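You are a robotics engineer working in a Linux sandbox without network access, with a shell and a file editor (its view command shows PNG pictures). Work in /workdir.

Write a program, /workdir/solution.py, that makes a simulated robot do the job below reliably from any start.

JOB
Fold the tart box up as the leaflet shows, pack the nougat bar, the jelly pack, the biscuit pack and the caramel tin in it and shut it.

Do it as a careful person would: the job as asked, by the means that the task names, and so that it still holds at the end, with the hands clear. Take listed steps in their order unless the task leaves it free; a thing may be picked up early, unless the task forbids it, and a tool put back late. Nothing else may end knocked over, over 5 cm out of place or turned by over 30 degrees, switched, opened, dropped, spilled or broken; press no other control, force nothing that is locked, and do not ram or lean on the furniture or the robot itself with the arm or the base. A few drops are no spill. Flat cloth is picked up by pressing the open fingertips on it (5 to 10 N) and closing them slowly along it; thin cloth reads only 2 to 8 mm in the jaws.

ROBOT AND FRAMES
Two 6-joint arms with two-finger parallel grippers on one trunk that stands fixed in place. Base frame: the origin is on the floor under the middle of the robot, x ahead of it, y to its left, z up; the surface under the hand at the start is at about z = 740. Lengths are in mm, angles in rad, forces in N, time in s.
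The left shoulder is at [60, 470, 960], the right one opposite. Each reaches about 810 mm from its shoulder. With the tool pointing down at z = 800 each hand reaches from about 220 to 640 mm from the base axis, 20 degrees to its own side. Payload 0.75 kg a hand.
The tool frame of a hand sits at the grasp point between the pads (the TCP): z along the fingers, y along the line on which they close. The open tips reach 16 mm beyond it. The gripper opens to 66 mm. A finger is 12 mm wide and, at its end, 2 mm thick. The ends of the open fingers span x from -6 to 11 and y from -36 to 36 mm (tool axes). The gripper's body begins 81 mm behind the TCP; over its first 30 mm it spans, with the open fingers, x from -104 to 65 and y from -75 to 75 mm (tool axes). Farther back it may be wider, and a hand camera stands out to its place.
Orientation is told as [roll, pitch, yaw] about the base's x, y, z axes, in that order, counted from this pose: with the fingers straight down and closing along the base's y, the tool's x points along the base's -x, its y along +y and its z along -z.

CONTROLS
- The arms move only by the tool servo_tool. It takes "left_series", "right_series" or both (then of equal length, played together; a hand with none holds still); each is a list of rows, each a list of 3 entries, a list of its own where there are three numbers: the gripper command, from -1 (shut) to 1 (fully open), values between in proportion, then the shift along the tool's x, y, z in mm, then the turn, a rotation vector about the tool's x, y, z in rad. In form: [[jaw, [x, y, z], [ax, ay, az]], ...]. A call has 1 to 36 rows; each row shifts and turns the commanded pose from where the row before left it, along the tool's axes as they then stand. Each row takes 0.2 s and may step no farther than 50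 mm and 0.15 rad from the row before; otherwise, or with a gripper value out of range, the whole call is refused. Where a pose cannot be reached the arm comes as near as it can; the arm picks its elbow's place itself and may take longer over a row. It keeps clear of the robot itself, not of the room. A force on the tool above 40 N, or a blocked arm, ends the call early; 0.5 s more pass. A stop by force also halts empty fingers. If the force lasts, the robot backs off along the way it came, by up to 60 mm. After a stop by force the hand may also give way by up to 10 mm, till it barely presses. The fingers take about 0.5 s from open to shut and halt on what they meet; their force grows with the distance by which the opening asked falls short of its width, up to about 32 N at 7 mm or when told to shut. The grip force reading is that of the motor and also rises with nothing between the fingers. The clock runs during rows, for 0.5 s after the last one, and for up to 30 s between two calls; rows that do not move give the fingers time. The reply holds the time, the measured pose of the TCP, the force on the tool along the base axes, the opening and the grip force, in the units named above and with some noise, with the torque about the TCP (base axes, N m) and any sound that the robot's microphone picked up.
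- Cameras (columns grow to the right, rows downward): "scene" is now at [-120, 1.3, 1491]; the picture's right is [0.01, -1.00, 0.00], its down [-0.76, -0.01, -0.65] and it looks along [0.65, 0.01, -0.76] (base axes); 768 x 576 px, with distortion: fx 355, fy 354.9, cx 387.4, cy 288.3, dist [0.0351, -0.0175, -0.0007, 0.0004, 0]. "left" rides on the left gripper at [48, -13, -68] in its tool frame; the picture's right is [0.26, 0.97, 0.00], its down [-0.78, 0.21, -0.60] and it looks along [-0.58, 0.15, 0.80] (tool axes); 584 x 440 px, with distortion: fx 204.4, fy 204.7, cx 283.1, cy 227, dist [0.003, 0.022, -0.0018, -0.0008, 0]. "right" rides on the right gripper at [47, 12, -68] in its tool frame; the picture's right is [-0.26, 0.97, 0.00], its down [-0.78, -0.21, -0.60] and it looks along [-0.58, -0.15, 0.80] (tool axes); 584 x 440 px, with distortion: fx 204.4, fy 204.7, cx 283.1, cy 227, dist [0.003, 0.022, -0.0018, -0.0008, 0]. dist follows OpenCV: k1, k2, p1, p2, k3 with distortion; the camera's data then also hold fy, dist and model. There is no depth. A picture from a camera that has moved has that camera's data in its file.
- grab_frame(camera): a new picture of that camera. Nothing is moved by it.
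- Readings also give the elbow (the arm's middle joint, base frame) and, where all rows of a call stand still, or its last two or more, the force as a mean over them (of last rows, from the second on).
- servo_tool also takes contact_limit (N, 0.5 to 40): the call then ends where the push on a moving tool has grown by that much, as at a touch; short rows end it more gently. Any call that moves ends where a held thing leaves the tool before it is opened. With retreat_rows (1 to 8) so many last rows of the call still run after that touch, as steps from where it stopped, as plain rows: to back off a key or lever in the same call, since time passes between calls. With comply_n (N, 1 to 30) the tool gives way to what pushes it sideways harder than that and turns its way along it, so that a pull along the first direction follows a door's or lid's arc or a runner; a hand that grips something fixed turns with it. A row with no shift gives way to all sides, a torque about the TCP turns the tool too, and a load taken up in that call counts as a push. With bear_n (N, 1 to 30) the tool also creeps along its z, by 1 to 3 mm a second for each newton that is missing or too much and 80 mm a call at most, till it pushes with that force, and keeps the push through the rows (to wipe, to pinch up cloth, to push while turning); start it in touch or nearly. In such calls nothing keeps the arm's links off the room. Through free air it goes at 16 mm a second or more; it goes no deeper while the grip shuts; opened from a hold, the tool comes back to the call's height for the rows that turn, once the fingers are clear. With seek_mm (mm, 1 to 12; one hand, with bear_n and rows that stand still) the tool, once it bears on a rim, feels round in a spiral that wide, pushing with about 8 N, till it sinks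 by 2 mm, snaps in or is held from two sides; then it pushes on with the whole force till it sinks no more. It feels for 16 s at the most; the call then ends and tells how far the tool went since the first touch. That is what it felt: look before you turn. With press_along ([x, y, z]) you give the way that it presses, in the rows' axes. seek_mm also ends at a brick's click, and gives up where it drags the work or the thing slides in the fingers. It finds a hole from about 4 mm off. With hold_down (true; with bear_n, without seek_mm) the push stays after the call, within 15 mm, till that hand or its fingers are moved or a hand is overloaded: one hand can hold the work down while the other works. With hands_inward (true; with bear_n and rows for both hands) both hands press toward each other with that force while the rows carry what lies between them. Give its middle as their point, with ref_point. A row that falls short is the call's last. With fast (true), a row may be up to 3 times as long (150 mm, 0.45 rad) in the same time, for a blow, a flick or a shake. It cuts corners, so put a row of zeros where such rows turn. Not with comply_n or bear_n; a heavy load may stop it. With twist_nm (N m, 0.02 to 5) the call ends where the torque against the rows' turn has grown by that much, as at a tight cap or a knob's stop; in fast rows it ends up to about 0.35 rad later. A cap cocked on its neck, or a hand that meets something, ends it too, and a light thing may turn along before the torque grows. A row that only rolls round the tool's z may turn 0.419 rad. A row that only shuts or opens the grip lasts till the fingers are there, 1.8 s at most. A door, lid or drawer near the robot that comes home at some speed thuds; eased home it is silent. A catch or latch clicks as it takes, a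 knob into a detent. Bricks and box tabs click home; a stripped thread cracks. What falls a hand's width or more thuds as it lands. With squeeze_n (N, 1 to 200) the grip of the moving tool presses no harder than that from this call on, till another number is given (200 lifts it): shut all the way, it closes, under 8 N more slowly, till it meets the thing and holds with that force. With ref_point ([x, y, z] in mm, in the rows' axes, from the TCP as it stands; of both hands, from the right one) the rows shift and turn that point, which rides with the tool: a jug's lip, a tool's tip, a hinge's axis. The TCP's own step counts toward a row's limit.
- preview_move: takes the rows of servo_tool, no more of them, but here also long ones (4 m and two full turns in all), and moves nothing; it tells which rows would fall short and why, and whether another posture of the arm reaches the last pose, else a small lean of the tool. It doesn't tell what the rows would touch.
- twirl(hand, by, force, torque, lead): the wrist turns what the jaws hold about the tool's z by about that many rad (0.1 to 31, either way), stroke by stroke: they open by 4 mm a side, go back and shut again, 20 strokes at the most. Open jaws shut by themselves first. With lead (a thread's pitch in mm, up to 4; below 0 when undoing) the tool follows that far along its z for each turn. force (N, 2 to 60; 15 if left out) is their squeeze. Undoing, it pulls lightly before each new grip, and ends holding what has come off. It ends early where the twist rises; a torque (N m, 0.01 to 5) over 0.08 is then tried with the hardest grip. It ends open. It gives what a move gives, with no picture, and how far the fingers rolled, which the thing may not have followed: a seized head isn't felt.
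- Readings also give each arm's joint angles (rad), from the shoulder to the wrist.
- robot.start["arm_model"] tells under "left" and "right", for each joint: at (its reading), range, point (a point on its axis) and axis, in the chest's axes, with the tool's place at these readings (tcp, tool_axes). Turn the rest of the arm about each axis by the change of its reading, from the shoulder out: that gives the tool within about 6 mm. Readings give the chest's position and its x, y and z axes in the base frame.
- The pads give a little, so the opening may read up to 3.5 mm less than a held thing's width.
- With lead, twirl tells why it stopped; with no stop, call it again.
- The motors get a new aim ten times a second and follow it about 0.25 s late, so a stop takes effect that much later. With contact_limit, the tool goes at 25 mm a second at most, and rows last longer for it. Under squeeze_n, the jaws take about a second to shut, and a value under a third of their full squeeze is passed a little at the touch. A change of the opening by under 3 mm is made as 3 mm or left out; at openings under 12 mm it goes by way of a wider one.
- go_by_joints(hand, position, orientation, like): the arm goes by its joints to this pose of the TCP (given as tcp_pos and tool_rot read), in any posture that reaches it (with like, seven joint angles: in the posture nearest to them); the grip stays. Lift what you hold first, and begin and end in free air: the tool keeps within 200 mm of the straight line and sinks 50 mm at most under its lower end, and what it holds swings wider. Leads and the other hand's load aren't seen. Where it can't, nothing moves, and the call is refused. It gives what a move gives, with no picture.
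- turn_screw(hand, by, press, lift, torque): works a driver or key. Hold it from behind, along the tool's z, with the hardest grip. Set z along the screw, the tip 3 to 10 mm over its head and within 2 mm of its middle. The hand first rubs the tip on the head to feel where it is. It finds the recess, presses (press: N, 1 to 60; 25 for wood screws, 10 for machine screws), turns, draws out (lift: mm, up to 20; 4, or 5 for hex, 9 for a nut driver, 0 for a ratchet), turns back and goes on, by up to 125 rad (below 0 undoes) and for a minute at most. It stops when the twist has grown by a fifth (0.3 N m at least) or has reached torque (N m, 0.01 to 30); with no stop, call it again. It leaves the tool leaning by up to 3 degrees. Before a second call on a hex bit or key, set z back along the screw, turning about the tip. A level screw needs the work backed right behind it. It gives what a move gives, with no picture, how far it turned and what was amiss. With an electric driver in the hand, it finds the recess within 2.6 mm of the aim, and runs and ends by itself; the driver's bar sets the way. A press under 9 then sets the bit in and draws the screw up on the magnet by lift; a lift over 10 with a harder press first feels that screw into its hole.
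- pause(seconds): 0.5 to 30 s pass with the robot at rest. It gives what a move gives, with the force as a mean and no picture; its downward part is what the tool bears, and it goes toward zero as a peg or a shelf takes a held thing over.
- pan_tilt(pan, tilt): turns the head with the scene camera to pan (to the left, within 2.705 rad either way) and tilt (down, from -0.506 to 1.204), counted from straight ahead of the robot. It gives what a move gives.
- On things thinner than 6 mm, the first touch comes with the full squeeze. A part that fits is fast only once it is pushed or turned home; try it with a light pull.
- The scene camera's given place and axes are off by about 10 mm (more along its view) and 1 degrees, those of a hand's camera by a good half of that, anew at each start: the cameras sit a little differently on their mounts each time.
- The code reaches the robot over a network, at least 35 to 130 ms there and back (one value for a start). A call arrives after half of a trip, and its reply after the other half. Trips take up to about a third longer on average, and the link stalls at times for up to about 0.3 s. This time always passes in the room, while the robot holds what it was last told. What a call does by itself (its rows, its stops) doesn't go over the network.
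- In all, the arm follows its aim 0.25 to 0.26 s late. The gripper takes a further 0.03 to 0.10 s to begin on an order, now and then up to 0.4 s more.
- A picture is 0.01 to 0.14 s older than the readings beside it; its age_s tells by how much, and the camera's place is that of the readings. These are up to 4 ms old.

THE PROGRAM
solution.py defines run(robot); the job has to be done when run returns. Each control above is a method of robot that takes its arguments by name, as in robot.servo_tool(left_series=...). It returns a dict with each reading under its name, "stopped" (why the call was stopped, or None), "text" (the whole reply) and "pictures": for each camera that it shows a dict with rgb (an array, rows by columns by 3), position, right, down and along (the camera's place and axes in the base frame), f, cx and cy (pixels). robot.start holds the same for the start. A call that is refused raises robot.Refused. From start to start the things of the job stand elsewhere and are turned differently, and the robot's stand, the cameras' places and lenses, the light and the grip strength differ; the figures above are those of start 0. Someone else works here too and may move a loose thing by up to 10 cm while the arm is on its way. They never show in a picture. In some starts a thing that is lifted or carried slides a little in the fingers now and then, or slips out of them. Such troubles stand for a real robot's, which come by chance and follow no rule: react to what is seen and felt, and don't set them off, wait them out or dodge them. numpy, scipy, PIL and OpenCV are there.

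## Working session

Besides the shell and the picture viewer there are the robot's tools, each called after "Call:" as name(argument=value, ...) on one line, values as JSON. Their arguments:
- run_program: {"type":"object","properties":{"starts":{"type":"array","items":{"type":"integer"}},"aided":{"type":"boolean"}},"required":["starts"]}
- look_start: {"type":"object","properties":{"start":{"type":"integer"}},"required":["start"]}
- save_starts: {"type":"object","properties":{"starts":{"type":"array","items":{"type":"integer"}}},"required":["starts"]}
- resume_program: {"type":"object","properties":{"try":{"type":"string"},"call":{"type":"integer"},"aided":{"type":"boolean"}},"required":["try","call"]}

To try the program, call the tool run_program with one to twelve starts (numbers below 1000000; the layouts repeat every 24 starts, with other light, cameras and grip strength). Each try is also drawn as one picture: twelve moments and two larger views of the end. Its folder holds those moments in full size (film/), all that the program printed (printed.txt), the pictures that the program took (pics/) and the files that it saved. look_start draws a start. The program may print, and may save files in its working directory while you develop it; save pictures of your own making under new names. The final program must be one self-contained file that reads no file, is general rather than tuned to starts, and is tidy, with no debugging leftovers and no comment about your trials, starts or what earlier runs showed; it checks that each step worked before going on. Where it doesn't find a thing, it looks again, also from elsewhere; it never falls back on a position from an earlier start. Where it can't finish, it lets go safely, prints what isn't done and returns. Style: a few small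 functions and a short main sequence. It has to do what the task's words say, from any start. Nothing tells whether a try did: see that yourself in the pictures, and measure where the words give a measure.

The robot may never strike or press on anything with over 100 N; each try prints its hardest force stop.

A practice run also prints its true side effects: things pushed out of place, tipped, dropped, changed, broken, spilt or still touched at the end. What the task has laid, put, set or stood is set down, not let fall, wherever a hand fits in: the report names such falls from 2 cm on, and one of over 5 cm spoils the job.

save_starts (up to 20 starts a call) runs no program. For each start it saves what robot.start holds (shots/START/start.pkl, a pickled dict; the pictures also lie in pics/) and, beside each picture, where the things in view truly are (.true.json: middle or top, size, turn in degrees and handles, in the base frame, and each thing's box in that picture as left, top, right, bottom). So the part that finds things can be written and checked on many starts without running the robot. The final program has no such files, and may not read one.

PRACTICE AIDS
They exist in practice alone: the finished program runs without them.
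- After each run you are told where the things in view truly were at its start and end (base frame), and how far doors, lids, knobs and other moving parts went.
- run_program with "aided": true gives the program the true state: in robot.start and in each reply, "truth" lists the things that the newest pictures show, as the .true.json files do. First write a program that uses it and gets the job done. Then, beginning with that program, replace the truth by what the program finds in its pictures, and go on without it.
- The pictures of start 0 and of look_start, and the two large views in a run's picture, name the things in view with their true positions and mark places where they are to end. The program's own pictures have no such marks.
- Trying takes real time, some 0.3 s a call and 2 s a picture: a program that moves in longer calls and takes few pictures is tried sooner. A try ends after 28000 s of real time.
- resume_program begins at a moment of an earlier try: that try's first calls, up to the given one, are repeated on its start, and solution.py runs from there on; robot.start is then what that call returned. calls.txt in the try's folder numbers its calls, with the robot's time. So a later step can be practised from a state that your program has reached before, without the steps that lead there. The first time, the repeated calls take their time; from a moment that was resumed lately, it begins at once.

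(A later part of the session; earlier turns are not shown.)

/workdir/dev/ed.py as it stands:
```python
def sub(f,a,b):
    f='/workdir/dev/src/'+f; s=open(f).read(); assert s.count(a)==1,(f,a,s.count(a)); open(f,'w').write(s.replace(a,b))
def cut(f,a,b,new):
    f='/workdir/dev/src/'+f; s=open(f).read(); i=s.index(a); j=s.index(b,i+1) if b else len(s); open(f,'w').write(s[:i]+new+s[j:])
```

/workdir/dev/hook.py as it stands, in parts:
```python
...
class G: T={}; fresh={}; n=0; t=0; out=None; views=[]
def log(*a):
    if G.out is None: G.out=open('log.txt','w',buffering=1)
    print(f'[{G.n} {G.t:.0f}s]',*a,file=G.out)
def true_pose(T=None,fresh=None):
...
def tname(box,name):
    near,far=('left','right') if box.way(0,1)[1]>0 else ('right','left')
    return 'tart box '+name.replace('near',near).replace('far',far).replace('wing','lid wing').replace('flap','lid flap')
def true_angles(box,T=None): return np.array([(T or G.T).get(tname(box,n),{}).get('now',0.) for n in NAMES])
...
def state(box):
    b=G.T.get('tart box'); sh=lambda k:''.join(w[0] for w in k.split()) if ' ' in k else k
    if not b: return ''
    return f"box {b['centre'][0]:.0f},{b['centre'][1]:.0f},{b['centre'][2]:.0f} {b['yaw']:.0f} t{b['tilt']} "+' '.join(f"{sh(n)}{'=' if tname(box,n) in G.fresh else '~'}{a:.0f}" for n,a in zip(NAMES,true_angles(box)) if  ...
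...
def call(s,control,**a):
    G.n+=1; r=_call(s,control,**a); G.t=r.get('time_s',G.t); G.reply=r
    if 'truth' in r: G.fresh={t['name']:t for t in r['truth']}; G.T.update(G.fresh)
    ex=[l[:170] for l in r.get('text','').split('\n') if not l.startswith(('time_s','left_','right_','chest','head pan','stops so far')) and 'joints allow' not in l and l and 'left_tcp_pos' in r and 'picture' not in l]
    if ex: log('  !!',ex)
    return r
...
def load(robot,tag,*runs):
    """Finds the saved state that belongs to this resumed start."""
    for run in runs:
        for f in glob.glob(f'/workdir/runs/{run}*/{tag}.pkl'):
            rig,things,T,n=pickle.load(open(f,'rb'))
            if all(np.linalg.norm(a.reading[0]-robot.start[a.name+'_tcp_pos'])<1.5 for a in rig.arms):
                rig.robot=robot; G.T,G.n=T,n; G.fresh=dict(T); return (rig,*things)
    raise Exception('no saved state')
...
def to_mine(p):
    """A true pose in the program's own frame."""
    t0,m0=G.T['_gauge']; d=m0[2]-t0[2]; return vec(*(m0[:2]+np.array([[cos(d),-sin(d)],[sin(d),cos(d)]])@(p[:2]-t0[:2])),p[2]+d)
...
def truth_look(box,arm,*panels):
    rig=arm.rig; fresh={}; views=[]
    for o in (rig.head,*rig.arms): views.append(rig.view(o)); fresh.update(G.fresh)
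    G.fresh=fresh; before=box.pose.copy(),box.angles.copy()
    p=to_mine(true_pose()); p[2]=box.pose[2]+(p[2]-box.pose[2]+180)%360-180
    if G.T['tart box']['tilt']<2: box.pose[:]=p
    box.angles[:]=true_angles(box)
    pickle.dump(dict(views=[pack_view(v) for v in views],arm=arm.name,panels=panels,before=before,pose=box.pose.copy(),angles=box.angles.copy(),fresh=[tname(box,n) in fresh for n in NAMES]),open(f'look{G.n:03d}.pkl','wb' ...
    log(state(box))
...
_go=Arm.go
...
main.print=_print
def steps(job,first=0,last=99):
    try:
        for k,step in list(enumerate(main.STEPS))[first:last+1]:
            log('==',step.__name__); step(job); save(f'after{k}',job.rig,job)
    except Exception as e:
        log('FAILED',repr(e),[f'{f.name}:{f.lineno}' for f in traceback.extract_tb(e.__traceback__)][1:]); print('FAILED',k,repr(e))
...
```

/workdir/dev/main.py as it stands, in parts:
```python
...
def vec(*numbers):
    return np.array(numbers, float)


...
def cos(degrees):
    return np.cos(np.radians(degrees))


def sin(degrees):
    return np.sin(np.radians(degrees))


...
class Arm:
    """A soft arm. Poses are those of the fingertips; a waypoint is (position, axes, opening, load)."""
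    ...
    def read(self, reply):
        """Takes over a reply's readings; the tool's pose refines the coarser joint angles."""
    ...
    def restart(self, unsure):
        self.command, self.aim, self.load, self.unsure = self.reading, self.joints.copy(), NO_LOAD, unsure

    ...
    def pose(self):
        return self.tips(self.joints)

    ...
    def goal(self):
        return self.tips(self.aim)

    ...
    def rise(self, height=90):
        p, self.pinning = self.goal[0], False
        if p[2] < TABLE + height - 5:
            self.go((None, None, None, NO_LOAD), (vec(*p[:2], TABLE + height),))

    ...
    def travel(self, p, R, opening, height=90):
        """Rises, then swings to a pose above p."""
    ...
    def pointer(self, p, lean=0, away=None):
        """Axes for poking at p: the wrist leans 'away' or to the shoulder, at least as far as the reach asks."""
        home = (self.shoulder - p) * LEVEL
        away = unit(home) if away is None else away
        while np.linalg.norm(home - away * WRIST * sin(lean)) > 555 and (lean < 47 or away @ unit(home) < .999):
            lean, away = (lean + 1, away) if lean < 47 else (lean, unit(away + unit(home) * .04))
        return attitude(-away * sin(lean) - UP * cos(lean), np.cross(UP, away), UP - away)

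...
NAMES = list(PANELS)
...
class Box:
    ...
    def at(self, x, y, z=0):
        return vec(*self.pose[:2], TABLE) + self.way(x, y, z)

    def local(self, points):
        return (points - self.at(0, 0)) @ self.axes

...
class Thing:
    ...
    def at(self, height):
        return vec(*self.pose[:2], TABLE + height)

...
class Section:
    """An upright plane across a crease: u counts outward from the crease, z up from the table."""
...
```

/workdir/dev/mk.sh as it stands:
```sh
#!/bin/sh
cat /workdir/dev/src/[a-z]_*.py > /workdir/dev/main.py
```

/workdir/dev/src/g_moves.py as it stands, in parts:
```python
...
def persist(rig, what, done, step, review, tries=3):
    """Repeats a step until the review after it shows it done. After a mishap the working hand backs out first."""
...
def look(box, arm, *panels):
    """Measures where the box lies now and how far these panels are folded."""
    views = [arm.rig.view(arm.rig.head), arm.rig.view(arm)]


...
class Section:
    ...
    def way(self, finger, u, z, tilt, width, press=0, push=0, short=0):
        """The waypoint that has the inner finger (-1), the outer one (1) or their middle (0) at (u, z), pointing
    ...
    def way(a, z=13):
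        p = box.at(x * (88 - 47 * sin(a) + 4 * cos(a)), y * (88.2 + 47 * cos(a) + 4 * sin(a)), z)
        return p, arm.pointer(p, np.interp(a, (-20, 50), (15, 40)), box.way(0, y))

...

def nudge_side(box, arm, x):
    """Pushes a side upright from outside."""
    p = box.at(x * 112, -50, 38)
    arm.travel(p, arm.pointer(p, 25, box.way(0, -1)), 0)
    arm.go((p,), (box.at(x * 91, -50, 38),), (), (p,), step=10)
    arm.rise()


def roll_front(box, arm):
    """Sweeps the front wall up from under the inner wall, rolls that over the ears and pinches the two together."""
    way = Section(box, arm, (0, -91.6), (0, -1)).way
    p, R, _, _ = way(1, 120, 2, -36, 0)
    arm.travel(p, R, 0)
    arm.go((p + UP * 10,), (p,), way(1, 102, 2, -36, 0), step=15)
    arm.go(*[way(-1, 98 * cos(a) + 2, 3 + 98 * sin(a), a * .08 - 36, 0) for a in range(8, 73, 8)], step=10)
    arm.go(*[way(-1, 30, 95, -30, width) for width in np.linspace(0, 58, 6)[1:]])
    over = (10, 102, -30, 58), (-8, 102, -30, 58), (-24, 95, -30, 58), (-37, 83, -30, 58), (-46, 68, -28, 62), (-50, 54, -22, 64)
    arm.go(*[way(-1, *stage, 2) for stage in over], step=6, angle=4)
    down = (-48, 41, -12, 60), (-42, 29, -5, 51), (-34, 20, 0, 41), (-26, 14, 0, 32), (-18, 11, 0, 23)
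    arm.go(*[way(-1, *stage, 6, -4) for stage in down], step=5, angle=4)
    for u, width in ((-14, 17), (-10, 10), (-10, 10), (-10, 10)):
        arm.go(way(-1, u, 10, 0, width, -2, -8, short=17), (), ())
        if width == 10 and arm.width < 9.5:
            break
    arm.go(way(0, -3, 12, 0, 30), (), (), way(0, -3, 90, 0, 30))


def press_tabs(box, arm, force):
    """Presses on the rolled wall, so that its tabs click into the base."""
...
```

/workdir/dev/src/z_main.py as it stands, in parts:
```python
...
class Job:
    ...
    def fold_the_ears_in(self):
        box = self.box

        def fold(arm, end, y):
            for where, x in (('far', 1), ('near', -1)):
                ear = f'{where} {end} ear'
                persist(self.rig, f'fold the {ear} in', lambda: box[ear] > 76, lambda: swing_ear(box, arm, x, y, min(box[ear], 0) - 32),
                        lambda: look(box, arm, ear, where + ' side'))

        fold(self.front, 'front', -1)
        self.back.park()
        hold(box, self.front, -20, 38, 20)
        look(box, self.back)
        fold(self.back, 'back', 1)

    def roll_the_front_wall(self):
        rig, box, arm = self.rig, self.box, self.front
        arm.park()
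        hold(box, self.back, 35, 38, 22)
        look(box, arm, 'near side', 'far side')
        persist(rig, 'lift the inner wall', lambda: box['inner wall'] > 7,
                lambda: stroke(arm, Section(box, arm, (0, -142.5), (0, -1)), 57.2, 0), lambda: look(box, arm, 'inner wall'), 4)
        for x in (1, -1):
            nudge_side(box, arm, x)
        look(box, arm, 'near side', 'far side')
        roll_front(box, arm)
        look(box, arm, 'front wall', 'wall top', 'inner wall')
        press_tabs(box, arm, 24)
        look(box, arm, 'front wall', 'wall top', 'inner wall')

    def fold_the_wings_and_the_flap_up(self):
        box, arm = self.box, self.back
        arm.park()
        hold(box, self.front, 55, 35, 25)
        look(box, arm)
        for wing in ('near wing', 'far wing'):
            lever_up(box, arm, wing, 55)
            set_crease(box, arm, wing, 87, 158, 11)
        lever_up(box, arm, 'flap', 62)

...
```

```bash
cd /workdir; for s in 0 5; do grep -A100 "SAVED after1" runs/085_start$s/log.txt | cut -c1-170; echo; done
```

```text
[120 218s] SAVED after1
[120 218s] == fold_the_sides_up
[125 227s] box 422,-87,742 1 t0 
[133 244s] stroke 0 p0 w59/g8 w58/g14 w58/g12 w55/g7
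[136 244s] box 423,-86,742 1 t0 ns=18
[142 257s] stroke 18 p0 w51/g5 w45/g6
[145 257s] box 424,-86,742 1 t0 ns=34
[152 272s] stroke 34 p0 w38/g1 w15/g0 w2/g32
[155 272s] box 424,-86,742 1 t0 ns=70
[163 290s] stroke 0 p1 w58/g9 w57/g16 w50/g9 w48/g9
[166 290s] box 421,-85,742 1 t0 ns~70 fs=13
[172 303s] stroke 13 p0 w47/g6 w44/g6
[175 303s] box 420,-85,742 0 t0 ns~70 fs=29
[182 320s] stroke 29 p0 w40/g3 w36/g7 w2/g32
[185 320s] box 419,-85,742 0 t0 ns~70 fs=69
[193 333s] box 418,-85,741 0 t0 ns=69 fs=69
[202 356s] box 419,-85,741 0 t0 ns=91 nfe=-29 nbe=-29 fs=69
[211 378s] box 417,-85,741 0 t0 ns=91 nfe=-29 nbe=-29 fs=90 ffe=-27 fbe=-27
[211 378s] SAVED after2
[211 378s] == fold_the_ears_in
[219 395s] box 417,-85,741 0 t0 ns=91 nfe=-29 nbe=-29 fs=82 ffe=86 fbe=-27
[227 412s] box 430,-77,741 6 t0 wt=1 ns=77 nfe=95 nbe=-29 fs=82 ffe=86 fbe~-27
[235 424s] box 427,-81,741 6 t0 wt=1 ns=77 nfe=95 nbe=-29 fs=82 ffe=86 fbe=-27
[243 444s] box 427,-81,741 6 t0 wt=1 ns=77 nfe=95 nbe~-29 fs=82 ffe=86 fbe=85
[251 462s] box 426,-81,741 6 t0 wt=1 ns=85 nfe=95 nbe=81 fs=82 ffe=86 fbe=85
[251 462s] SAVED after3
[251 462s] == roll_the_front_wall
[259 475s] box 427,-82,741 6 t0 wt=1 ns=85 nfe=95 nbe=81 fs=82 ffe=86 fbe=85
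[267 491s] stroke 0 p0 w56/g9 w55/g15 w55/g14 w53/g8
[270 491s] box 427,-81,741 6 t0 iw=8 ns=85 nfe=95 nbe=81 fs=82 ffe=86 fbe=85
[280 508s] box 426,-81,741 6 t0 iw=8 ns=92 nfe=95 nbe=81 fs=91 ffe=86 fbe=85
[292 532s] box 427,-80,741 6 t0 fw=77 wt=2 iw=11 ns=92 nfe=95 nbe=81 fs=88 ffe=88 fbe=85
[294 535s]   !! ['stopped in row 3 (right hand): the force on the tool passed its limit at 41 N (the readings are from after the stop); the commanded pose is now the meas
[294 535s] FAILED Failed('stopped in row 3 (right hand): the force on the tool passed its limit at 41 N (the readings are from after the stop); the commanded pose is now 

[104 193s] SAVED after1
[104 193s] == fold_the_sides_up
[109 202s] box 414,96,742 -177 t0 
[117 219s] stroke 0 p0 w56/g10 w55/g15 w55/g11 w53/g8
[120 219s] box 415,95,742 -177 t0 ns=16
[126 231s] stroke 16 p0 w52/g7 w48/g5
[129 231s] box 415,95,742 -177 t0 ns=33
[136 247s] stroke 33 p0 w43/g6 w25/g2 w2/g20
[139 247s] box 415,95,742 -177 t0 ns=69
[146 263s] stroke 0 p0 w57/g9 w56/g15 w44/g0
[149 263s] box 413,95,742 -177 t0 ns~69 fs=6
[157 279s] stroke 6 p0 w57/g10 w56/g14 w51/g10 w47/g11
[160 279s] box 413,95,742 -177 t0 ns~69 fs=17
[166 292s] stroke 17 p0 w48/g6 w44/g7
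[169 292s] box 411,95,742 -176 t0 ns~69 fs=31
[176 308s] stroke 31 p0 w39/g5 w37/g5 w3/g20
[179 308s] box 412,95,742 -176 t0 ns~69 fs=68
[187 321s] box 412,95,741 -176 t0 ns=69 fs=68
[196 344s] box 412,95,741 -177 t0 ns=92 nfe=-32 nbe=-32 fs=68
[205 366s] box 411,95,741 -176 t0 ns=92 nfe=-32 nbe=-32 fs=96 ffe=-42 fbe=-44
[205 366s] SAVED after2
[205 366s] == fold_the_ears_in
[213 386s] box 393,98,741 -167 t0 ns=92 nfe=-32 nbe=-32 fs=96 ffe=5 fbe=-44
[216 393s]   !! ['stopped in row 14 (right hand): the force on the tool passed its limit at 45 N (the readings are from after the stop); the commanded pose is now the mea
[216 393s] PRINT Trying again to fold the far front ear in: stopped in row 14 (right hand): the force on the tool passed its limit at 45 N (the readings are from after th
[222 396s] box 381,91,742 -163 t0 wt=1 ns=92 nfe=-32 nbe=-32 fs=96 ffe=5 fbe=-44
[231 415s] box 345,63,742 -153 t0 wt=1 ns=92 nfe=-32 nbe=-32 fs=96 ffe=5 fbe=-44
[231 415s] FAILED Failed('could not fold the far front ear in') ['fold_the_ears_in:1158', 'fold:1155', 'persist:691']
```

```bash
cd /workdir; sed -n '150,175p' dev/job.py | cut -c1-200; grep -l "press_side\|side \[\|N:" runs/0[3-7]*/printed.txt | head -20; for f in $(grep -l "^left side\|^right side" runs/0*/printed.txt | tail -3); do echo $f; cut -c1-220 $f | head -20; done
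```

```text
def front(g,arm,near):
    S=frontsec(g,near)
    p,R,_,_=S.way(1,120,2,-36,0); travel(arm,p,R,0); arm.go((p+UP*10,),(p,),S.way(1,102,2,-36,0),step=15)
    arm.go(*[S.way(-1,98*cos(a)+2,3+98*sin(a),-36+a*.08,0) for a in range(8,73,8)],step=10)
    arm.go(*[S.way(-1,30,95,-30,w) for w in np.linspace(0,58,6)[1:]])
    arm.go(*[S.way(-1,u,z,t,w,2) for u,z,t,w in ((10,102,-30,58),(-8,102,-30,58),(-24,95,-30,58),(-37,83,-30,58),(-46,68,-28,62),(-50,54,-22,64))],step=6,angle=4); say(g,arm,'over')
    for u,z,t,w in ((-48,41,-12,60),(-42,29,-5,51),(-34,20,0,41),(-26,14,0,32),(-18,11,0,23)):
        arm.go(S.way(-1,u,z,t,w,6,-4),step=5,angle=4); say(g,arm,f'over {u,z}')
    arm.go(S.way(-1,-14,10,0,17,3,short=17),(None,),(None,)); say(g,arm,'pinch'); g.picture('left'); g.picture('scene'); print(g.state(),arm.grip)
    for t in (-5,-10,-15):
        arm.go(S.way(-1,-12,10-t*.3,t,15,0,short=15),(None,),(None,)); g.picture('scene'); say(g,arm,f'tilt {t}')
    g.save('pinched'); arm.go(S.way(-1,-25,24,0,45),(None,),(None,)); rise(arm); say(g,arm,'off')
def front(g,arm,near):
    S=frontsec(g,near)
    p,R,_,_=S.way(1,120,2,-36,0); travel(arm,p,R,0); arm.go((p+UP*10,),(p,),S.way(1,102,2,-36,0),step=15)
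    arm.go(*[S.way(-1,98*cos(a)+2,3+98*sin(a),-36+a*.08,0) for a in range(8,73,8)],step=10)
    arm.go(*[S.way(-1,30,95,-30,w) for w in np.linspace(0,58,6)[1:]])
    arm.go(*[S.way(-1,u,z,t,w,2) for u,z,t,w in ((10,102,-30,58),(-8,102,-30,58),(-24,95,-30,58),(-37,83,-30,58),(-46,68,-28,62),(-50,54,-22,64))],step=6,angle=4); say(g,arm,'over')
    arm.go(*[S.way(-1,u,z,t,w,6,-4) for u,z,t,w in ((-48,41,-12,60),(-42,29,-5,51),(-34,20,0,41),(-26,14,0,32),(-18,11,0,23))],step=5,angle=4); say(g,arm,'in')
    for k in range(4):
        arm.go(S.way(-1,-14+min(k,1)*4,10,0,17-min(k,1)*7,-2,-8,short=17),(None,),(None,)); say(g,arm,'pinch')
        if arm.width<9.5 and k: break
    arm.go(S.way(0,-3,12,0,30),(None,),(None,)); g.picture('scene'); say(g,arm,'open')
    arm.go(S.way(0,-3,75,0,30),S.way(0,-5,75,0,0),(None,),S.way(0,-5,60,0,0),S.way(0,-5,55,0,0)); g.picture('scene'); say(g,arm,'above')
    for f in (8,16,24):
        arm.go(S.way(0,-5,54,0,0,f),(None,),(None,)); g.picture('scene'); say(g,arm,f'press {f}')
runs/060_start21/printed.txt
runs/055_start21/printed.txt
  !! 57 ['taken']
start box 436,66,742 -176 t0 ls~80 rs=80
left side 134.7 [13.6 -4.5  0. ] [ 7.  -1.4  7.6]
far pressed box 436,66,742 -176 t0 lbe=-1 lfe~-1 ls=80 rs~80
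right side 137.8 [-12.6   6.3   9.2] [-4.7 -5.6  5. ]
near pressed box 436,66,742 -176 t0 lbe=-1 lfe~-1 ls~80 rs=84
waited box 436,66,742 -176 t0 lbe=-1 lfe~-1 ls~80 rs=84
[90] left front ear ['30:34/80', '90:96/80', '110.0:115/79'] box 436,66,742 -176 t0 lbe=-1 lfe=66 ls~79 rs~84
far ear box 436,66,742 -176 t0 lbe=-1 lfe~66 ls~79 rs=84
[103] right front ear ['30:33/84', '90:96/84', '110.0:116/82'] box 436,66,742 -176 t0 lbe=-1 lfe~66 ls~79 rfe=66 rs~82
near ear box 436,66,742 -176 t0 lbe=-1 lfe~66 ls~79 rfe~66 rs=82
SAVED frontears call 106
runs/060_start21/printed.txt
  !! 57 ['taken']
right side 5N:136.0 e[1.2 3.2 0.2] F[ 8. -5.  6.] 10N:139.5 e[1.4 3.  0.2] F[10. -3.  8.] 15N:143.2 e[1.5 2.6 0.4] F[11.  0. 13.] 20N:146.9 e[0.7 2.3 0.7] F[15.  0. 16.] 151.6
left side 5N:136.2 e[1.2 0.7 2.4] F[-15.   7.  -0.] 10N:141.7 e[1.  1.3 0.5] F[-9.  1. 12.] 15N:146.4 e[ 1.8  1.2 -0. ] F[-16.   5.  14.] 20N:149.8 e[3.  1.  0.4] F[-18.   7.  18.] 162.4
box 433,67,742 -175 t0 lbe=-43 lfe~-43 ls=97 rbe=-20 rfe~-20 rs=90
SAVED pressed call 87
```

```bash
cd /workdir/dev; python3 - <<'E'
from ed import *
cut('g_moves.py','def nudge_side','def roll_front','''def nudge_side(box, arm, x, start, end):
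    """Pushes a raised side by its rim, with the fingertips going from one distance from the middle to another."""
    p = box.at(x * start, -45, 38)
    arm.travel(p, arm.pointer(p, 30, box.way(0, -1)), 0)
    arm.go((p,), (box.at(x * end, -45, 38),), (), (p,), step=10)
    arm.rise()


''')
sub('z_main.py','nudge_side(box, arm, x)','nudge_side(box, arm, x, 118, 91)')
sub('z_main.py',"""        fold(self.front, 'front', -1)
""","""        for x in (-1, 1):                        # leaning outward, the sides lift their ears over the card's edge
            nudge_side(box, self.front, x, 66, 92)
        look(box, self.front, 'near side', 'far side')
        fold(self.front, 'front', -1)
""")
E
sh mk.sh; cat >> hook.py <<'E'
def traced(fn,box,names,pics=('scene',),split=True):
    """Runs fn with each waypoint as a call of its own, and logs the angles and the tracking error."""
    def go(s,*ways,**k):
        for part in ([(w,) for w in ways] if split else [ways]):
            _go(s,*part,**k); fresh={}
            for o in pics: s.rig.call('grab_frame',camera=s.name if o=='own' else o); fresh.update(G.fresh)
            a=true_angles(box); b=to_mine(true_pose())
            log(box.local(s.goal[0])[1:],'e',(box.local(s.pose[0])-box.local(s.goal[0]))[1:],'w%.0f g%.0f'%(s.width,s.grip),'F',(vec(*G.reply[s.name+'_wrist_force'])@box.axes)[1:].round() if s.name+'_wrist_force' in G.reply else '',
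                ' '.join(f"{a[NAMES.index(n)]:.0f}"+'~'*(tname(box,n) not in fresh) for n in names),'b',box.local(vec(*G.T['tart box']['centre']))[:2].round())
    old=Arm.go; Arm.go=go
    try: fn()
    finally: Arm.go=old
E
cd ..; cat > solution.py <<'E'
import sys; sys.path.insert(0,'/workdir/dev')
from hook import *
main.look=truth_look
_rf=main.roll_front
main.roll_front=lambda box,arm: traced(lambda:_rf(box,arm),box,['front wall','wall top','inner wall','near front ear','far front ear'])
def run(robot):
    rig,job=load(robot,'after3','085'); steps(job,4,4)
E
```

```text
(no output)
```

Call:
resume_program(try="085_start0", call=251, aided=true)

```text
start 0: the program ran to its end; ended at 556 s after 111 calls; force stops 1, the hardest at 40 N; side effects: tart box is still touched; tart box inner is still touched; picture: runs/086_start0/film.png
truly, at the start (base frame, mm): tart box middle [458.0, 90.0, 741.0], turned 4.0 degrees; nougat bar middle [407.0, 524.0, 749.0], turned -177.0 degrees; tart box inside top [458.0, 92.0, 743.0], turned 4.0 degrees; jelly pack middle [594.0, 523.0, 749.0], turned -63.0 degrees; biscuit pack middle [632.0, -351.0, 749.0], turned 68.0 degrees; caramel tin middle [473.0, -312.0, 749.0], turned 2.0 degrees; tart box left back ear middle [339.0, 199.0, 741.0], turned to 0.0 degrees (shut 90.0, open 0.0); tart box left lid wing middle [341.0, 315.0, 741.0], turned to 0.0 degrees (shut 90.0, open 0.0); tart box back wall middle [450.0, 207.0, 741.0], turned to -0.0 degrees (shut 90.0, open 0.0); tart box lid middle [443.0, 319.0, 741.0], turned to 0.0 degrees (shut 90.0, open 0.0); tart box left front ear middle [354.0, -35.0, 741.0], turned to -0.0 degrees (shut 90.0, open 0.0); tart box inner wall middle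 [470.0, -84.0, 741.0], turned to 0.0 degrees (shut 90.0, open 0.0); tart box wall top middle [468.0, -56.0, 741.0], turned to -0.0 degrees (shut 90.0, open 0.0); tart box front wall middle [466.0, -27.0, 741.0], turned to -0.0 degrees (shut 90.0, open 0.0); tart box left side middle [346.0, 82.0, 741.0], turned to 0.0 degrees (shut 90.0, open 0.0); tart box lid flap middle [435.0, 426.0, 741.0], turned to 0.0 degrees (shut 90.0, open 0.0)
truly, at the end (base frame, mm): tart box middle [428.0, -76.0, 741.0], turned 6.0 degrees; nougat bar middle [407.0, 524.0, 749.0], turned -177.0 degrees; tart box inside top [428.0, -74.0, 743.0], turned 6.0 degrees; jelly pack middle [490.0, 521.0, 749.0], turned -62.0 degrees; biscuit pack middle [491.0, -446.0, 749.0], turned 60.0 degrees; caramel tin middle [402.0, -375.0, 749.0], turned -4.0 degrees; tart box inner wall middle [439.0, -165.0, 824.0], turned to 2.7 degrees (shut 90.0, open 0.0); tart box wall top middle [439.0, -166.0, 796.0], turned to -1.5 degrees (shut 90.0, open 0.0); tart box right back ear middle [477.0, 21.0, 768.0], turned to 84.6 degrees (shut 90.0, open 0.0); tart box left back ear middle [361.0, 10.0, 766.0], turned to 81.0 degrees (shut 90.0, open 0.0); tart box front wall middle [439.0, -166.0, 767.0], turned to 90.6 degrees (shut 90.0, open 0.0); tart box back wall middle [415.0, 41.0, 741.0], turned to 0.0 degrees (shut 90.0, open 0.0); tart box left side middle [343.0, -85.0, 767.0], turned to 91.9 degrees (shut 90.0, open 0.0); tart box right side middle [515.0, -66.0, 767.0], turned to 88.2 degrees (shut 90.0, open 0.0); tart box right front ear middle [496.0, -155.0, 768.0], turned to 93.8 degrees (shut 90.0, open 0.0); tart box left front ear middle [382.0, -167.0, 766.0], turned to 95.2 degrees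 (shut 90.0, open 0.0)
truly, parts that move: tart box left back ear turns from 90 (shut) to 0 (open) degrees: 0 at the start, -56.5 to 137.7 on the way, 81 at the end; tart box left lid wing turns from 90 (shut) to 0 (open) degrees: 0 at the start, 0 to 0.1 on the way, 0.1 at the end; tart box back wall turns from 90 (shut) to 0 (open) degrees: -0 at the start, -0 to 0.1 on the way, 0 at the end; tart box lid turns from 90 (shut) to 0 (open) degrees: 0 at the start, -0.1 to 0 on the way, -0 at the end; tart box left front ear turns from 90 (shut) to 0 (open) degrees: -0 at the start, -56.5 to 160.4 on the way, 95.2 at the end; tart box inner wall turns from 90 (shut) to 0 (open) degrees: 0 at the start, 0 to 28.5 on the way, 2.7 at the end; tart box wall top turns from 90 (shut) to 0 (open) degrees: -0 at the start, -6.4 to 14.1 on the way, -1.5 at the end; tart box front wall turns from 90 (shut) to 0 (open) degrees: -0 at the start, -0.1 to 90.7 on the way, 90.6 at the end
FAILED 4 Failed('stopped in row 3 (right hand): the force on the tool passed its limit at 40 N (the readings are from after the stop); the commanded pose is now the measured one')
```

```bash
cd /workdir; grep " e " runs/086_start0/log.txt | sed 's/^\[[0-9]* [0-9]*s\] //; s/  */ /g' | cut -c1-120
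```

```text
[-211.6 12. ] e [3.6 0.7] w0 g25 F 0 0 8 95 86 b [-1. 0.]
[-211.6 2. ] e [3. 0.5] w0 g25 F 0 0 8 95 86 b [-1. 0.]
[-193.6 2. ] e [-5.2 0.5] w0 g25 F 0 -0 8 95 86 b [-1. 1.]
[-190.6 16.6] e [-5.2 0.3] w0 g25 F 2 4 15 95 86 b [-1. 1.]
[-187.8 30. ] e [-3.3 0.5] w0 g25 F 7 7 18 95 86 b [-1. 1.]
[-183.1 42.9] e [-2.8 -0.1] w0 g25 F 12 9 21 95 86 b [-1. 1.]
[-176.7 54.9] e [-1.8 -2.1] w0 g26 F 16 12 25 95 86 b [-1. 1.]
[-168.7 66. ] e [-1.7 -1.8] w0 g25 F 24 12 24 95 86 b [-1. 1.]
[-159.2 75.8] e [-1.6 -0.6] w0 g25 F 33 11 22 95 86 b [-1. 1.]
[-148.4 84.2] e [-1.3 -0.1] w0 g24 F 42 10 21 95 86 b [-1. 1.]
[-136.6 91.1] e [-1.5 0.2] w0 g25 F 50 10 21 95 87 b [-1. 1.]
[-123.9 96.2] e [-1.1 1.2] w0 g25 F 59 9 20 95 87 b [-1. 1.]
[-126.6 92.1] e [1. 2.7] w12 g0 F 57 7 18 95 87 b [-1. 1.]
[-131.6 89.2] e [-0.7 -1.8] w23 g0 F 50 6 16 95 86 b [-1. 1.]
[-136.7 86.3] e [ 0.8 -0.3] w35 g0 F 45 4 14 95 86 b [-1. 1.]
[-141.7 83.4] e [-0.1 0.5] w46 g0 F 40 3 13 95 86 b [-1. 1.]
[-146.7 80.5] e [ 0.9 -1.5] w58 g0 F 34 3 12 95 86 b [-1. 1.]
[-126.7 87.5] e [-1.8 -1.7] w58 g0 F 44 3 12 95 86 b [-1. 1.]
[-108.7 87.5] e [-4. -3.] w59 g1 F 52 4 13 95 86 b [-1. 1.]
[-92.7 80.5] e [-4.6 -2.7] w59 g1 F 62 4 13 95 87 b [-1. 1.]
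[-79.7 68.5] e [-3.7 1.9] w58 g1 F 74 2 11 95 88 b [-1. 1.]
[-73. 53.4] e [ 3.2 12.4] w61 g0 F 86 0 11 95 89 b [-1. 1.]
[-71.3 42. ] e [-1. 0.5] w64 g0 F 74 0 10 95 88 b [-1. 1.]
[-72.9 34.8] e [-10.6 -8.7] w60 g0 F 61 2 10 95 87 b [-1. 1.]
[-75. 26.8] e [-11.3 -8.5] w51 g1 F 65 2 12 95 88 b [-1. 1.]
[-78.1 20. ] e [-10.7 -5.4] w41 g0 F 70 3 13 95 88 b [-1. 1.]
[-81.6 14. ] e [-11.5 -0.1] w34 g6 F 68 5 14 95 88 b [-1. 1.]
[-85.1 11. ] e [-9.8 3.7] w26 g9 F 71 3 12 95 88 b [-1. 1.]
[-86.1 10. ] e [-6.5 7.7] w2 g32 F 88 -6 3 95 89 b [-1. 1.]
[-86.1 10. ] e [-6.5 7.7] w2 g32 F 88 -6 3 95 89 b [-1. 1.]
[-86.1 10. ] e [-6.3 7.7] w2 g32 F 88 -6 3 95 89 b [-1. 1.]
[-86.6 10. ] e [-5.9 7.7] w2 g32 F 88 -6 2 95 89 b [-1. 1.]
[-86.6 10. ] e [-5.8 7.7] w2 g32 F 88 -6 2 95 90 b [-1. 1.]
[-86.6 10. ] e [-5.7 7.7] w2 g33 F 88 -6 2 95 90 b [-1. 1.]
[-88.6 12. ] e [-2.9 3.4] w30 g1 F 72 2 11 95 88 b [-1. 1.]
[-88.6 12. ] e [-3.1 3. ] w30 g1 F 71 2 12 95 88 b [-1. 1.]
[-88.6 12. ] e [-3.2 3.2] w30 g1 F 72 3 12 95 88 b [-1. 1.]
[-88.6 90. ] e [-2.4 -0.9] w30 g0 F 77 2 11 95 88 b [-1. 1.]
```

```bash
cd /workdir/dev; python3 - <<'E'
from ed import *
cut('g_moves.py','    arm.go(*[way(-1, 98 * cos(a)','    down = (','''    sweep = [(a, np.interp(a, (32, 72), (98, 84))) for a in range(8, 73, 8)]
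    arm.go(*[way(-1, r * cos(a) + 2, 3 + r * sin(a), a * .08 - 36, 0) for a, r in sweep], step=10)
    arm.go(*[way(-1, 28 - 18 * k, 83 + 6 * k, -30, 58 * k) for k in np.linspace(0, 1, 9)[1:]])
    over = (-8, 92, -30, 58), (-22, 88, -30, 58), (-35, 79, -30, 58), (-45, 66, -28, 62), (-49, 54, -22, 64)
    arm.go(*[way(-1, *stage, 2) for stage in over], step=6, angle=4)
''')
cut('z_main.py',"        roll_front(box, arm)\n",'    def fold_the_wings','''        roll = 'front wall', 'wall top', 'inner wall'
        persist(rig, 'roll the front wall over', lambda: box['wall top'] + box['inner wall'] > 150,
                lambda: roll_front(box, arm), lambda: look(box, arm, *roll))
        press_tabs(box, arm, 24)
        look(box, arm, *roll)

''')
E
sh mk.sh; cd ..; sed -i 's/steps(job,4,4)/steps(job,4)/' solution.py
```

```text
(no output)
```

Call:
resume_program(try="085_start0", call=251, aided=true)

```text
start 0: the program ran to its end; ended at 860 s after 314 calls; force stops 0; side effects: none; picture: runs/087_start0/film.png
truly, at the start (base frame, mm): tart box middle [458.0, 90.0, 741.0], turned 4.0 degrees; nougat bar middle [407.0, 524.0, 749.0], turned -177.0 degrees; tart box inside top [458.0, 92.0, 743.0], turned 4.0 degrees; jelly pack middle [594.0, 523.0, 749.0], turned -63.0 degrees; biscuit pack middle [632.0, -351.0, 749.0], turned 68.0 degrees; caramel tin middle [473.0, -312.0, 749.0], turned 2.0 degrees; tart box left back ear middle [339.0, 199.0, 741.0], turned to 0.0 degrees (shut 90.0, open 0.0); tart box left lid wing middle [341.0, 315.0, 741.0], turned to 0.0 degrees (shut 90.0, open 0.0); tart box back wall middle [450.0, 207.0, 741.0], turned to -0.0 degrees (shut 90.0, open 0.0); tart box lid middle [443.0, 319.0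, 741.0], turned to 0.0 degrees (shut 90.0, open 0.0); tart box left front ear middle [354.0, -35.0, 741.0], turned to -0.0 degrees (shut 90.0, open 0.0); tart box inner wall middle [470.0, -84.0, 741.0], turned to 0.0 degrees (shut 90.0, open 0.0); tart box wall top middle [468.0, -56.0, 741.0], turned to -0.0 degrees (shut 90.0, open 0.0); tart box front wall middle [466.0, -27.0, 741.0], turned to -0.0 degrees (shut 90.0, open 0.0); tart box left side middle [346.0, 82.0, 741.0], turned to 0.0 degrees (shut 90.0, open 0.0); tart box lid flap middle [435.0, 426.0, 741.0], turned to 0.0 degrees (shut 90.0, open 0.0)
truly, at the end (base frame, mm): tart box middle [426.0, -92.0, 741.0], turned 7.0 degrees; nougat bar middle [407.0, 525.0, 749.0], turned -176.0 degrees; tart box inside top [426.0, -90.0, 743.0], turned 7.0 degrees; jelly pack middle [376.0, -56.0, 752.0], turned -84.0 degrees; biscuit pack middle [491.0, -446.0, 749.0], turned 60.0 degrees; caramel tin middle [402.0, -375.0, 749.0], turned -4.0 degrees; tart box lid flap middle [386.0, 225.0, 762.0], turned to 78.7 degrees (shut 90.0, open 0.0); tart box wall top middle [441.0, -215.0, 784.0], turned to 49.9 degrees (shut 90.0, open 0.0); tart box left front ear middle [375.0, -187.0, 772.0], turned to 89.6 degrees (shut 90.0, open 0.0); tart box inner wall middle [438.0, -190.0, 795.0], turned to 61.4 degrees (shut 90.0, open 0.0); tart box front wall middle [440.0, -199.0, 761.0], turned to 50.0 degrees (shut 90.0, open 0.0); tart box left lid wing middle [318.0, 129.0, 761.0], turned to 97.6 degrees (shut 90.0, open 0.0); tart box right front ear middle [494.0, -174.0, 767.0], turned to 87.1 degrees (shut 90.0, open 0.0); tart box lid middle [397.0, 136.0, 741.0], turned to -0.0 degrees (shut 90.0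, open 0.0)
truly, parts that move: tart box left back ear turns from 90 (shut) to 0 (open) degrees: 0 at the start, 0 to 81.2 on the way, 80.9 at the end; tart box left lid wing turns from 90 (shut) to 0 (open) degrees: 0 at the start, 0 to 163.8 on the way, 97.6 at the end; tart box back wall turns from 90 (shut) to 0 (open) degrees: -0 at the start, -0 to 0.1 on the way, -0 at the end; tart box lid turns from 90 (shut) to 0 (open) degrees: 0 at the start, -0.1 to 0 on the way, -0 at the end; tart box left front ear turns from 90 (shut) to 0 (open) degrees: -0 at the start, -0 to 95.3 on the way, 89.6 at the end; tart box inner wall turns from 90 (shut) to 0 (open) degrees: 0 at the start, 0 to 109.8 on the way, 61.4 at the end; tart box wall top turns from 90 (shut) to 0 (open) degrees: -0 at the start, -0 to 96.8 on the way, 49.9 at the end; tart box front wall turns from 90 (shut) to 0 (open) degrees: -0 at the start, -0.1 to 90.7 on the way, 50 at the end
FAILED 6 Failed('could not pack the nougat bar')
```

```bash
cd /workdir; cat runs/087_start0/log.txt | grep -v "^.*w0 g2" | sed 's/ [0-9]*s\]/]/; s/  */ /g' | cut -c1-170 | tail -n +8
```

```text
[318] [-120.5 81.9] e [-0.5 -0.1] w8 g0 F 64 8 24 95 88 b [-1. 0.]
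[320] [-121.4 80.9] e [0.6 0.7] w15 g0 F 66 7 24 95 88 b [-1. 0.]
[322] [-122.3 79.8] e [ 0.7 -1.2] w22 g0 F 68 7 23 95 88 b [-1. 0.]
[324] [-123.2 78.8] e [ 1.6 -1.6] w28 g0 F 71 7 23 95 88 b [-1. 0.]
[326] [-124. 77.7] e [2.5 1. ] w36 g0 F 73 6 22 95 88 b [-1. 0.]
[328] [-124.9 76.6] e [0.1 0.4] w43 g0 F 73 6 21 95 88 b [-1. 0.]
[330] [-125.8 75.6] e [1.1 0.4] w51 g0 F 76 6 21 95 88 b [-1. 0.]
[332] [-126.7 74.5] e [1.8 0.3] w58 g0 F 77 6 21 95 89 b [-1. 0.]
[334] [-108.7 77.5] e [-0.9 -2.2] w58 g0 F 87 6~ 21 95 89 b [-1. 0.]
[336] [-94.7 73.5] e [-3.2 -2.2] w58 g0 F 90 6~ 26 95 90~ b [-1. 0.]
[338] [-81.7 64.5] e [-5.4 -2.6] w58 g0 F 91 6~ 34 95 90~ b [-1. 0.]
[340] [-74. 51.4] e [-1.9 -0.9] w62 g0 F 91 44 34 95 90~ b [-1. 0.]
[342] [-72.3 42. ] e [-0.5 1.8] w64 g0 F 91 56 34 95 90~ b [-1. 0.]
[344] [-72.9 34.8] e [-6.7 -4.2] w61 g0 F 85 84 35 95 90~ b [-1. 0.]
[346] [-75. 26.8] e [-7.2 -5.1] w51 g1 F 88 89 48 92 90~ b [-1. 0.]
[348] [-78.1 20. ] e [-4.7 -4.4] w41 g1 F 88 92 58 91 90~ b [-1. 0.]
[350] [-81.6 14. ] e [-2.7 -6.4] w33 g2 F 89 97 63 90 90~ b [-2. 0.]
[352] [-85.1 11. ] e [ 2.6 -3.2] w25 g8 F 89 96 64 90 90~ b [-2. -1.]
[354] [-86.1 10. ] e [-3.8 -1. ] w8 g27 F 90 71 110 90 90~ b [-1. 0.]
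[356] [-86.1 10. ] e [-3.7 -0.8] w8 g32 F 90 70 110 90 90~ b [-1. 0.]
[358] [-86.1 10. ] e [-3.8 -0.7] w8 g32 F 90 70 110 90 90~ b [0. 0.]
[360] [-86.6 10. ] e [-3.4 -0.7] w8 g32 F 90 70 110 90 90~ b [0. 0.]
[362] [-86.6 10. ] e [-3.3 -0.5] w8 g32 F 90 70 110 90 90~ b [0. 0.]
[364] [-86.6 10. ] e [-3.4 -0.4] w8 g32 F 90 70 110 90 90~ b [0. 0.]
[366] [-88.6 12. ] e [ 1.7 -0.8] w30 g0 F 90 70 108 90 90~ b [0. 0.]
[368] [-88.6 12. ] e [ 0.7 -0.8] w30 g0 F 90 70 108 90 90~ b [0. 0.]
[370] [-88.6 12. ] e [1.6 1.2] w30 g0 F 90 70 108 90 90~ b [0. 0.]
[372] [-88.6 90. ] e [1.3 0.2] w30 g0 F 90 70 108 90 90~ b [0. 0.]
[375] box 428,-82,741 6 t0 fw=90 wt=70 iw=108 ns=91 nfe=90 nbe=81 fs=90 ffe~90 fbe=85
[381] box 428,-82,741 6 t0 fw=90 wt=70 iw=108 ns=91 nfe~90 nbe=81 fs=90 ffe~90 fbe=85
[381] SAVED after4
[381] == fold_the_wings_and_the_flap_up
[389] box 426,-81,741 6 t0 fw=52 wt=51 iw=64 ns=91 nfe=90 nbe=81 fs=90 ffe~90 fbe=85
[397] stroke 0 p0 w62/g10 w61/g14 w59/g13 w54/g8
[400] box 426,-82,741 6 t0 fw~52 wt~51 iw=64 ns=91 nfe=90 nbe=81 nw=25 fs=90 ffe=87 fbe=85
[406] stroke 25 p0 w50/g6 w26/g1
[409] box 426,-82,741 6 t0 fw~52 wt~51 iw=64 ns=91 nfe=90 nbe=81 nw=59 fs=90 ffe=87 fbe=85
[419] box 429,-85,741 5 t0 fw=51 wt~51 iw=64 ns=91 nfe=90 nbe=81 nw=98 fs=90 ffe=87 fbe=85
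[427] stroke 0 p0 w58/g8 w57/g15 w50/g9 w37/g0
[430] box 429,-85,741 5 t0 fw=51 wt~51 iw=64 ns=91 nfe=90 nbe=81 nw~98 fs=90 ffe=87 fbe=85 fw=10
[436] stroke 10 p0 w48/g3 w39/g13
[439] box 429,-85,741 7 t0 fw~51 wt~51 iw=64 ns=91 nfe=90 nbe=81 nw~98 fs=90 ffe=87 fbe=85 fw=25
[445] stroke 25 p0 w40/g5 w34/g5
[448] box 429,-84,741 7 t0 fw~51 wt~51 iw=64 ns=91 nfe=90 nbe=81 nw~98 fs=90 ffe=87 fbe=85 fw=38
[455] stroke 38 p0 w32/g0 w5/g6 w2/g26
[458] box 428,-84,741 6 t0 fw~51 wt~51 iw=64 ns=91 nfe=90 nbe=81 nw~98 fs=90 ffe=87 fbe=85 fw=73
[468] box 428,-84,741 6 t0 fw~51 wt~51 iw=64 ns=91 nfe=90 nbe=81 nw~98 fs=90 ffe=87 fbe=85 fw=103
[476] stroke 0 p0 w56/g9 w55/g14 w54/g12 w51/g7
[479] box 428,-84,741 6 t0 fw~51 wt~51 iw~64 flap=21 ns=91 nfe=90 nbe=81 nw=98 fs=90 ffe~87 fbe=85 fw=103
[485] stroke 21 p0 w47/g6 w39/g5
[488] box 428,-84,741 6 t0 fw~51 wt~51 iw~64 flap=42 ns=91 nfe=90 nbe=81 nw=98 fs=90 ffe~87 fbe=85 fw=103
[493] !! ['stopped in row 9 (left hand): the held thing left the tool; the commanded pose is now the measured one']
[496] stroke 42 p0 w32/g0 w5/g6 w2/g26
[499] box 428,-92,742 7 t0 fw~51 wt~51 iw~64 flap=79 ns=91 nfe~90 nbe=81 nw=98 fs=90 ffe=87 fbe=84 fw=103
[499] SAVED after5
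[499] == pack_the_things
[507] box 428,-92,742 7 t0 fw=50 wt=51 iw=63 flap=79 ns~91 nfe=90 nbe~81 nw=98 fs~90 ffe=87 fbe~84 fw~103
[510] find jelly pack left 0.73 [488. 521. 120.] true (array([489.1, 521.1, -61.8]), 749.0, 0)
[512] grip jelly pack 47.7 0.2
[514] grip jelly pack 44.4 7.0
[515] grip jelly pack 44.7 5.0
[518] find jelly pack left 0.85 [378.8 -60.2 96. ] true (array([377.2, -56.3, -83.8]), 752.0, 0)
[522] find nougat bar left 0.89 [407.5 527.5 4. ] true (array([ 406.1, 524.8, -175.8]), 749.0, 0)
[524] grip nougat bar 46.8 0.1
[524] PRINT Trying again to pack the nougat bar: the nougat bar is not in the fingers
[531] find nougat bar left 0.88 [407.5 527.5 4. ] true (array([ 406.1, 524.8, -175.8]), 749.0, 0)
[533] grip nougat bar 45.3 0.1
[533] PRINT Trying again to pack the nougat bar: the nougat bar is not in the fingers
[540] find nougat bar left 0.88 [406. 526. 4.] true (array([ 406.1, 524.8, -175.8]), 749.0, 0)
[542] grip nougat bar 42.0 0.1
[542] PRINT Trying again to pack the nougat bar: the nougat bar is not in the fingers
[549] find nougat bar left 0.89 [407.5 527.5 4. ] true (array([ 406.1, 524.8, -175.8]), 749.0, 0)
[551] grip nougat bar 46.8 0.0
[551] PRINT Trying again to pack the nougat bar: the nougat bar is not in the fingers
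[558] find nougat bar left 0.88 [407.5 527.5 4. ] true (array([ 406.1, 524.8, -175.8]), 749.0, 0)
[560] grip nougat bar 47.7 0.0
[560] PRINT Trying again to pack the nougat bar: the nougat bar is not in the fingers
[565] FAILED Failed('could not pack the nougat bar') ['pack_the_things:1199', 'pack:1106', 'persist:691']
```

```bash
cd /workdir; cat >> dev/hook.py <<'E'
def load_look(robot,run,n):
    """Resumes at a look: the state saved with it."""
    d=pickle.load(open(glob.glob(f'/workdir/runs/{run}*/look{n:03d}.pkl')[0],'rb'))
    rig,job,T=pickle.loads(d['state']); rig.robot=robot; G.T,G.n,G.job=T,n,job; G.fresh=dict(T); return rig,job
E
python3 - <<'E'
s=open('/workdir/dev/hook.py').read()
s=s.replace("    pickle.dump(dict(views=","    robot,rig.robot=rig.robot,None; st=pickle.dumps((rig,G.job,G.T)); rig.robot=robot\n    pickle.dump(dict(state=st,views=")
s=s.replace("def steps(job,first=0,last=99):\n","def steps(job,first=0,last=99):\n    G.job=job\n")
s=s.replace("'F',(vec(*G.reply[s.name+'_wrist_force'])@box.axes)[1:].round() if s.name+'_wrist_force' in G.reply else '',","'F',F,").replace("_go(s,*part,**k); fresh={}","_go(s,*part,**k); fresh={}; F=(vec(*G.reply[s.name+'_wrist_force'])@box.axes)[1:].round()")
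s=s.replace("''.join(w[0] for w in k.split()) if ' ' in k else k","''.join(w[0] for w in k.split()).replace('fw','fw' if 'wall' in k else 'fW') if ' ' in k else k")
open('/workdir/dev/hook.py','w').write(s)
E
cat > solution.py <<'E'
import sys; sys.path.insert(0,'/workdir/dev')
from hook import *
main.look=truth_look
def run(robot):
    rig,(job,),G.T,G.n=pickle.load(open(glob.glob('/workdir/runs/087*/after4.pkl')[0],'rb')); rig.robot=robot; G.job=job
    box,arm=job.box,job.front
    for a in rig.arms: a.read(robot.start)
    arm.restart(True)
    way = Section(box, arm, (0, -91.6), (0, -1)).way
    def f():
        arm.travel(*way(0, -5, 75, 0, 0)[:3], 75)
        arm.go(way(0, -5, 60, 0, 0), way(0, -5, 55, 0, 0), *[way(0, -5, 54, 0, 0, f) for f in (8,16,24,24,28,32,32)])
    traced(f,box,['front wall','wall top','inner wall'],pics=('scene',job.back.name))
E
```

```text
(no output)
```

Call:
resume_program(try="087_start0", call=375, aided=true)

```text
start 0: the program crashed; ended at 577 s after 21 calls; force stops 1, the hardest at 41 N; side effects: tart box is still touched; tart box roll is still touched; tart box inner is still touched; picture: runs/088_start0/film.png
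truly, at the start (base frame, mm): tart box middle [458.0, 90.0, 741.0], turned 4.0 degrees; nougat bar middle [407.0, 524.0, 749.0], turned -177.0 degrees; tart box inside top [458.0, 92.0, 743.0], turned 4.0 degrees; jelly pack middle [594.0, 523.0, 749.0], turned -63.0 degrees; biscuit pack middle [632.0, -351.0, 749.0], turned 68.0 degrees; caramel tin middle [473.0, -312.0, 749.0], turned 2.0 degrees; tart box left back ear middle [339.0, 199.0, 741.0], turned to 0.0 degrees (shut 90.0, open 0.0); tart box left lid wing middle [341.0, 315.0, 741.0], turned to 0.0 degrees (shut 90.0, open 0.0); tart box back wall middle [450.0, 207.0, 741.0], turned to -0.0 degrees (shut 90.0, open 0.0); tart box lid middle [443.0, 319.0, 741.0], turned to 0.0 degrees (shut 90.0, open 0.0); tart box left front ear middle [354.0, -35.0, 741.0], turned to -0.0 degrees (shut 90.0, open 0.0); tart box inner wall middle [470.0, -84.0, 741.0], turned to 0.0 degrees (shut 90.0, open 0.0); tart box wall top middle [468.0, -56.0, 741.0], turned to -0.0 degrees (shut 90.0, open 0.0); tart box front wall middle [466.0, -27.0, 741.0], turned to -0.0 degrees (shut 90.0, open 0.0); tart box left side middle [346.0, 82.0, 741.0], turned to 0.0 degrees (shut 90.0, open 0.0); tart box lid flap middle [435.0, 426.0, 741.0], turned to 0.0 degrees (shut 90.0, open 0.0)
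truly, at the end (base frame, mm): tart box middle [428.0, -83.0, 741.0], turned 7.0 degrees; nougat bar middle [407.0, 524.0, 749.0], turned -177.0 degrees; tart box inside top [428.0, -81.0, 743.0], turned 7.0 degrees; jelly pack middle [490.0, 521.0, 749.0], turned -62.0 degrees; biscuit pack middle [491.0, -446.0, 749.0], turned 60.0 degrees; caramel tin middle [402.0, -375.0, 749.0], turned -4.0 degrees; tart box wall top middle [438.0, -172.0, 794.0], turned to 65.1 degrees (shut 90.0, open 0.0); tart box inner wall middle [436.0, -149.0, 780.0], turned to 64.6 degrees (shut 90.0, open 0.0); tart box front wall middle [439.0, -174.0, 767.0], turned to 88.2 degrees (shut 90.0, open 0.0); tart box right back ear middle [476.0, 14.0, 767.0], turned to 84.7 degrees (shut 90.0, open 0.0); tart box back wall middle [415.0, 34.0, 742.0], turned to 0.0 degrees (shut 90.0, open 0.0); tart box left back ear middle [360.0, 3.0, 766.0], turned to 81.1 degrees (shut 90.0, open 0.0); tart box right side middle [514.0, -73.0, 767.0], turned to 89.8 degrees (shut 90.0, open 0.0); tart box left side middle [343.0, -92.0, 767.0], turned to 91.3 degrees (shut 90.0, open 0.0); tart box lid middle [402.0, 145.0, 741.0], turned to -0.0 degrees (shut 90.0, open 0.0); tart box right lid wing middle [503.0, 160.0, 742.0], turned to 0.2 degrees (shut 90.0, open 0.0)
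truly, parts that move: tart box left back ear turns from 90 (shut) to 0 (open) degrees: 0 at the start, 0 to 81.2 on the way, 81.1 at the end; tart box left lid wing turns from 90 (shut) to 0 (open) degrees: 0 at the start, 0 to 0.1 on the way, 0.1 at the end; tart box back wall turns from 90 (shut) to 0 (open) degrees: -0 at the start, -0 to 0.1 on the way, 0 at the end; tart box lid turns from 90 (shut) to 0 (open) degrees: 0 at the start, -0.1 to 0 on the way, -0 at the end; tart box left front ear turns from 90 (shut) to 0 (open) degrees: -0 at the start, -0 to 95.3 on the way, 89.6 at the end; tart box inner wall turns from 90 (shut) to 0 (open) degrees: 0 at the start, 0 to 109.8 on the way, 64.6 at the end; tart box wall top turns from 90 (shut) to 0 (open) degrees: -0 at the start, -0 to 96.8 on the way, 65.1 at the end; tart box front wall turns from 90 (shut) to 0 (open) degrees: -0 at the start, -0.1 to 90.7 on the way, 88.2 at the end
Traceback (most recent call last):
  File "solution.py", line 13, in run
    traced(f,box,['front wall','wall top','inner wall'],pics=('scene',job.back.name))
    ~~~~~~^^^^^^^^^^^^^^^^^^^^^^^^^^^^^^^^^^^^^^^^^^^^^^^^^^^^^^^^^^^^^^^^^^^^^^^^^^^
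  File "/workdir/dev/hook.py", line 118, in traced
    try: fn()
         ~~^^
  File "solution.py", line 12, in f
    arm.go(way(0, -5, 60, 0, 0), way(0, -5, 55, 0, 0), *[way(0, -5, 54, 0, 0, f) for f in (8,16,24,24,28,32,32)])
    ~~~~~~^^^^^^^^^^^^^^^^^^^^^^^^^^^^^^^^^^^^^^^^^^^^^^^^^^^^^^^^^^^^^^^^^^^^^^^^^^^^^^^^^^^^^^^^^^^^^^^^^^^^^^^
  File "/workdir/dev/hook.py", line 112, in go
    _go(s,*part,**k); fresh={}; F=(vec(*G.reply[s.name+'_wrist_force'])@box.axes)[1:].round()
    ~~~^^^^^^^^^^^^^
  File "/workdir/dev/main.py", line 207, in go
    self.rig.play({self: self.line(waypoints, step, angle)}, **options)
    ~~~~~~~~~~~~~^^^^^^^^^^^^^^^^^^^^^^^^^^^^^^^^^^^^^^^^^^^^^^^^^^^^^^
  File "/workdir/dev/main.py", line 290, in play
    raise Failed(reply['stopped'] or 'a pose was out of reach')
main.Failed: stopped in row 1 (right hand): the force on the tool passed its limit at 41 N (the readings are from after the stop); the commanded pose is now the measured one
```

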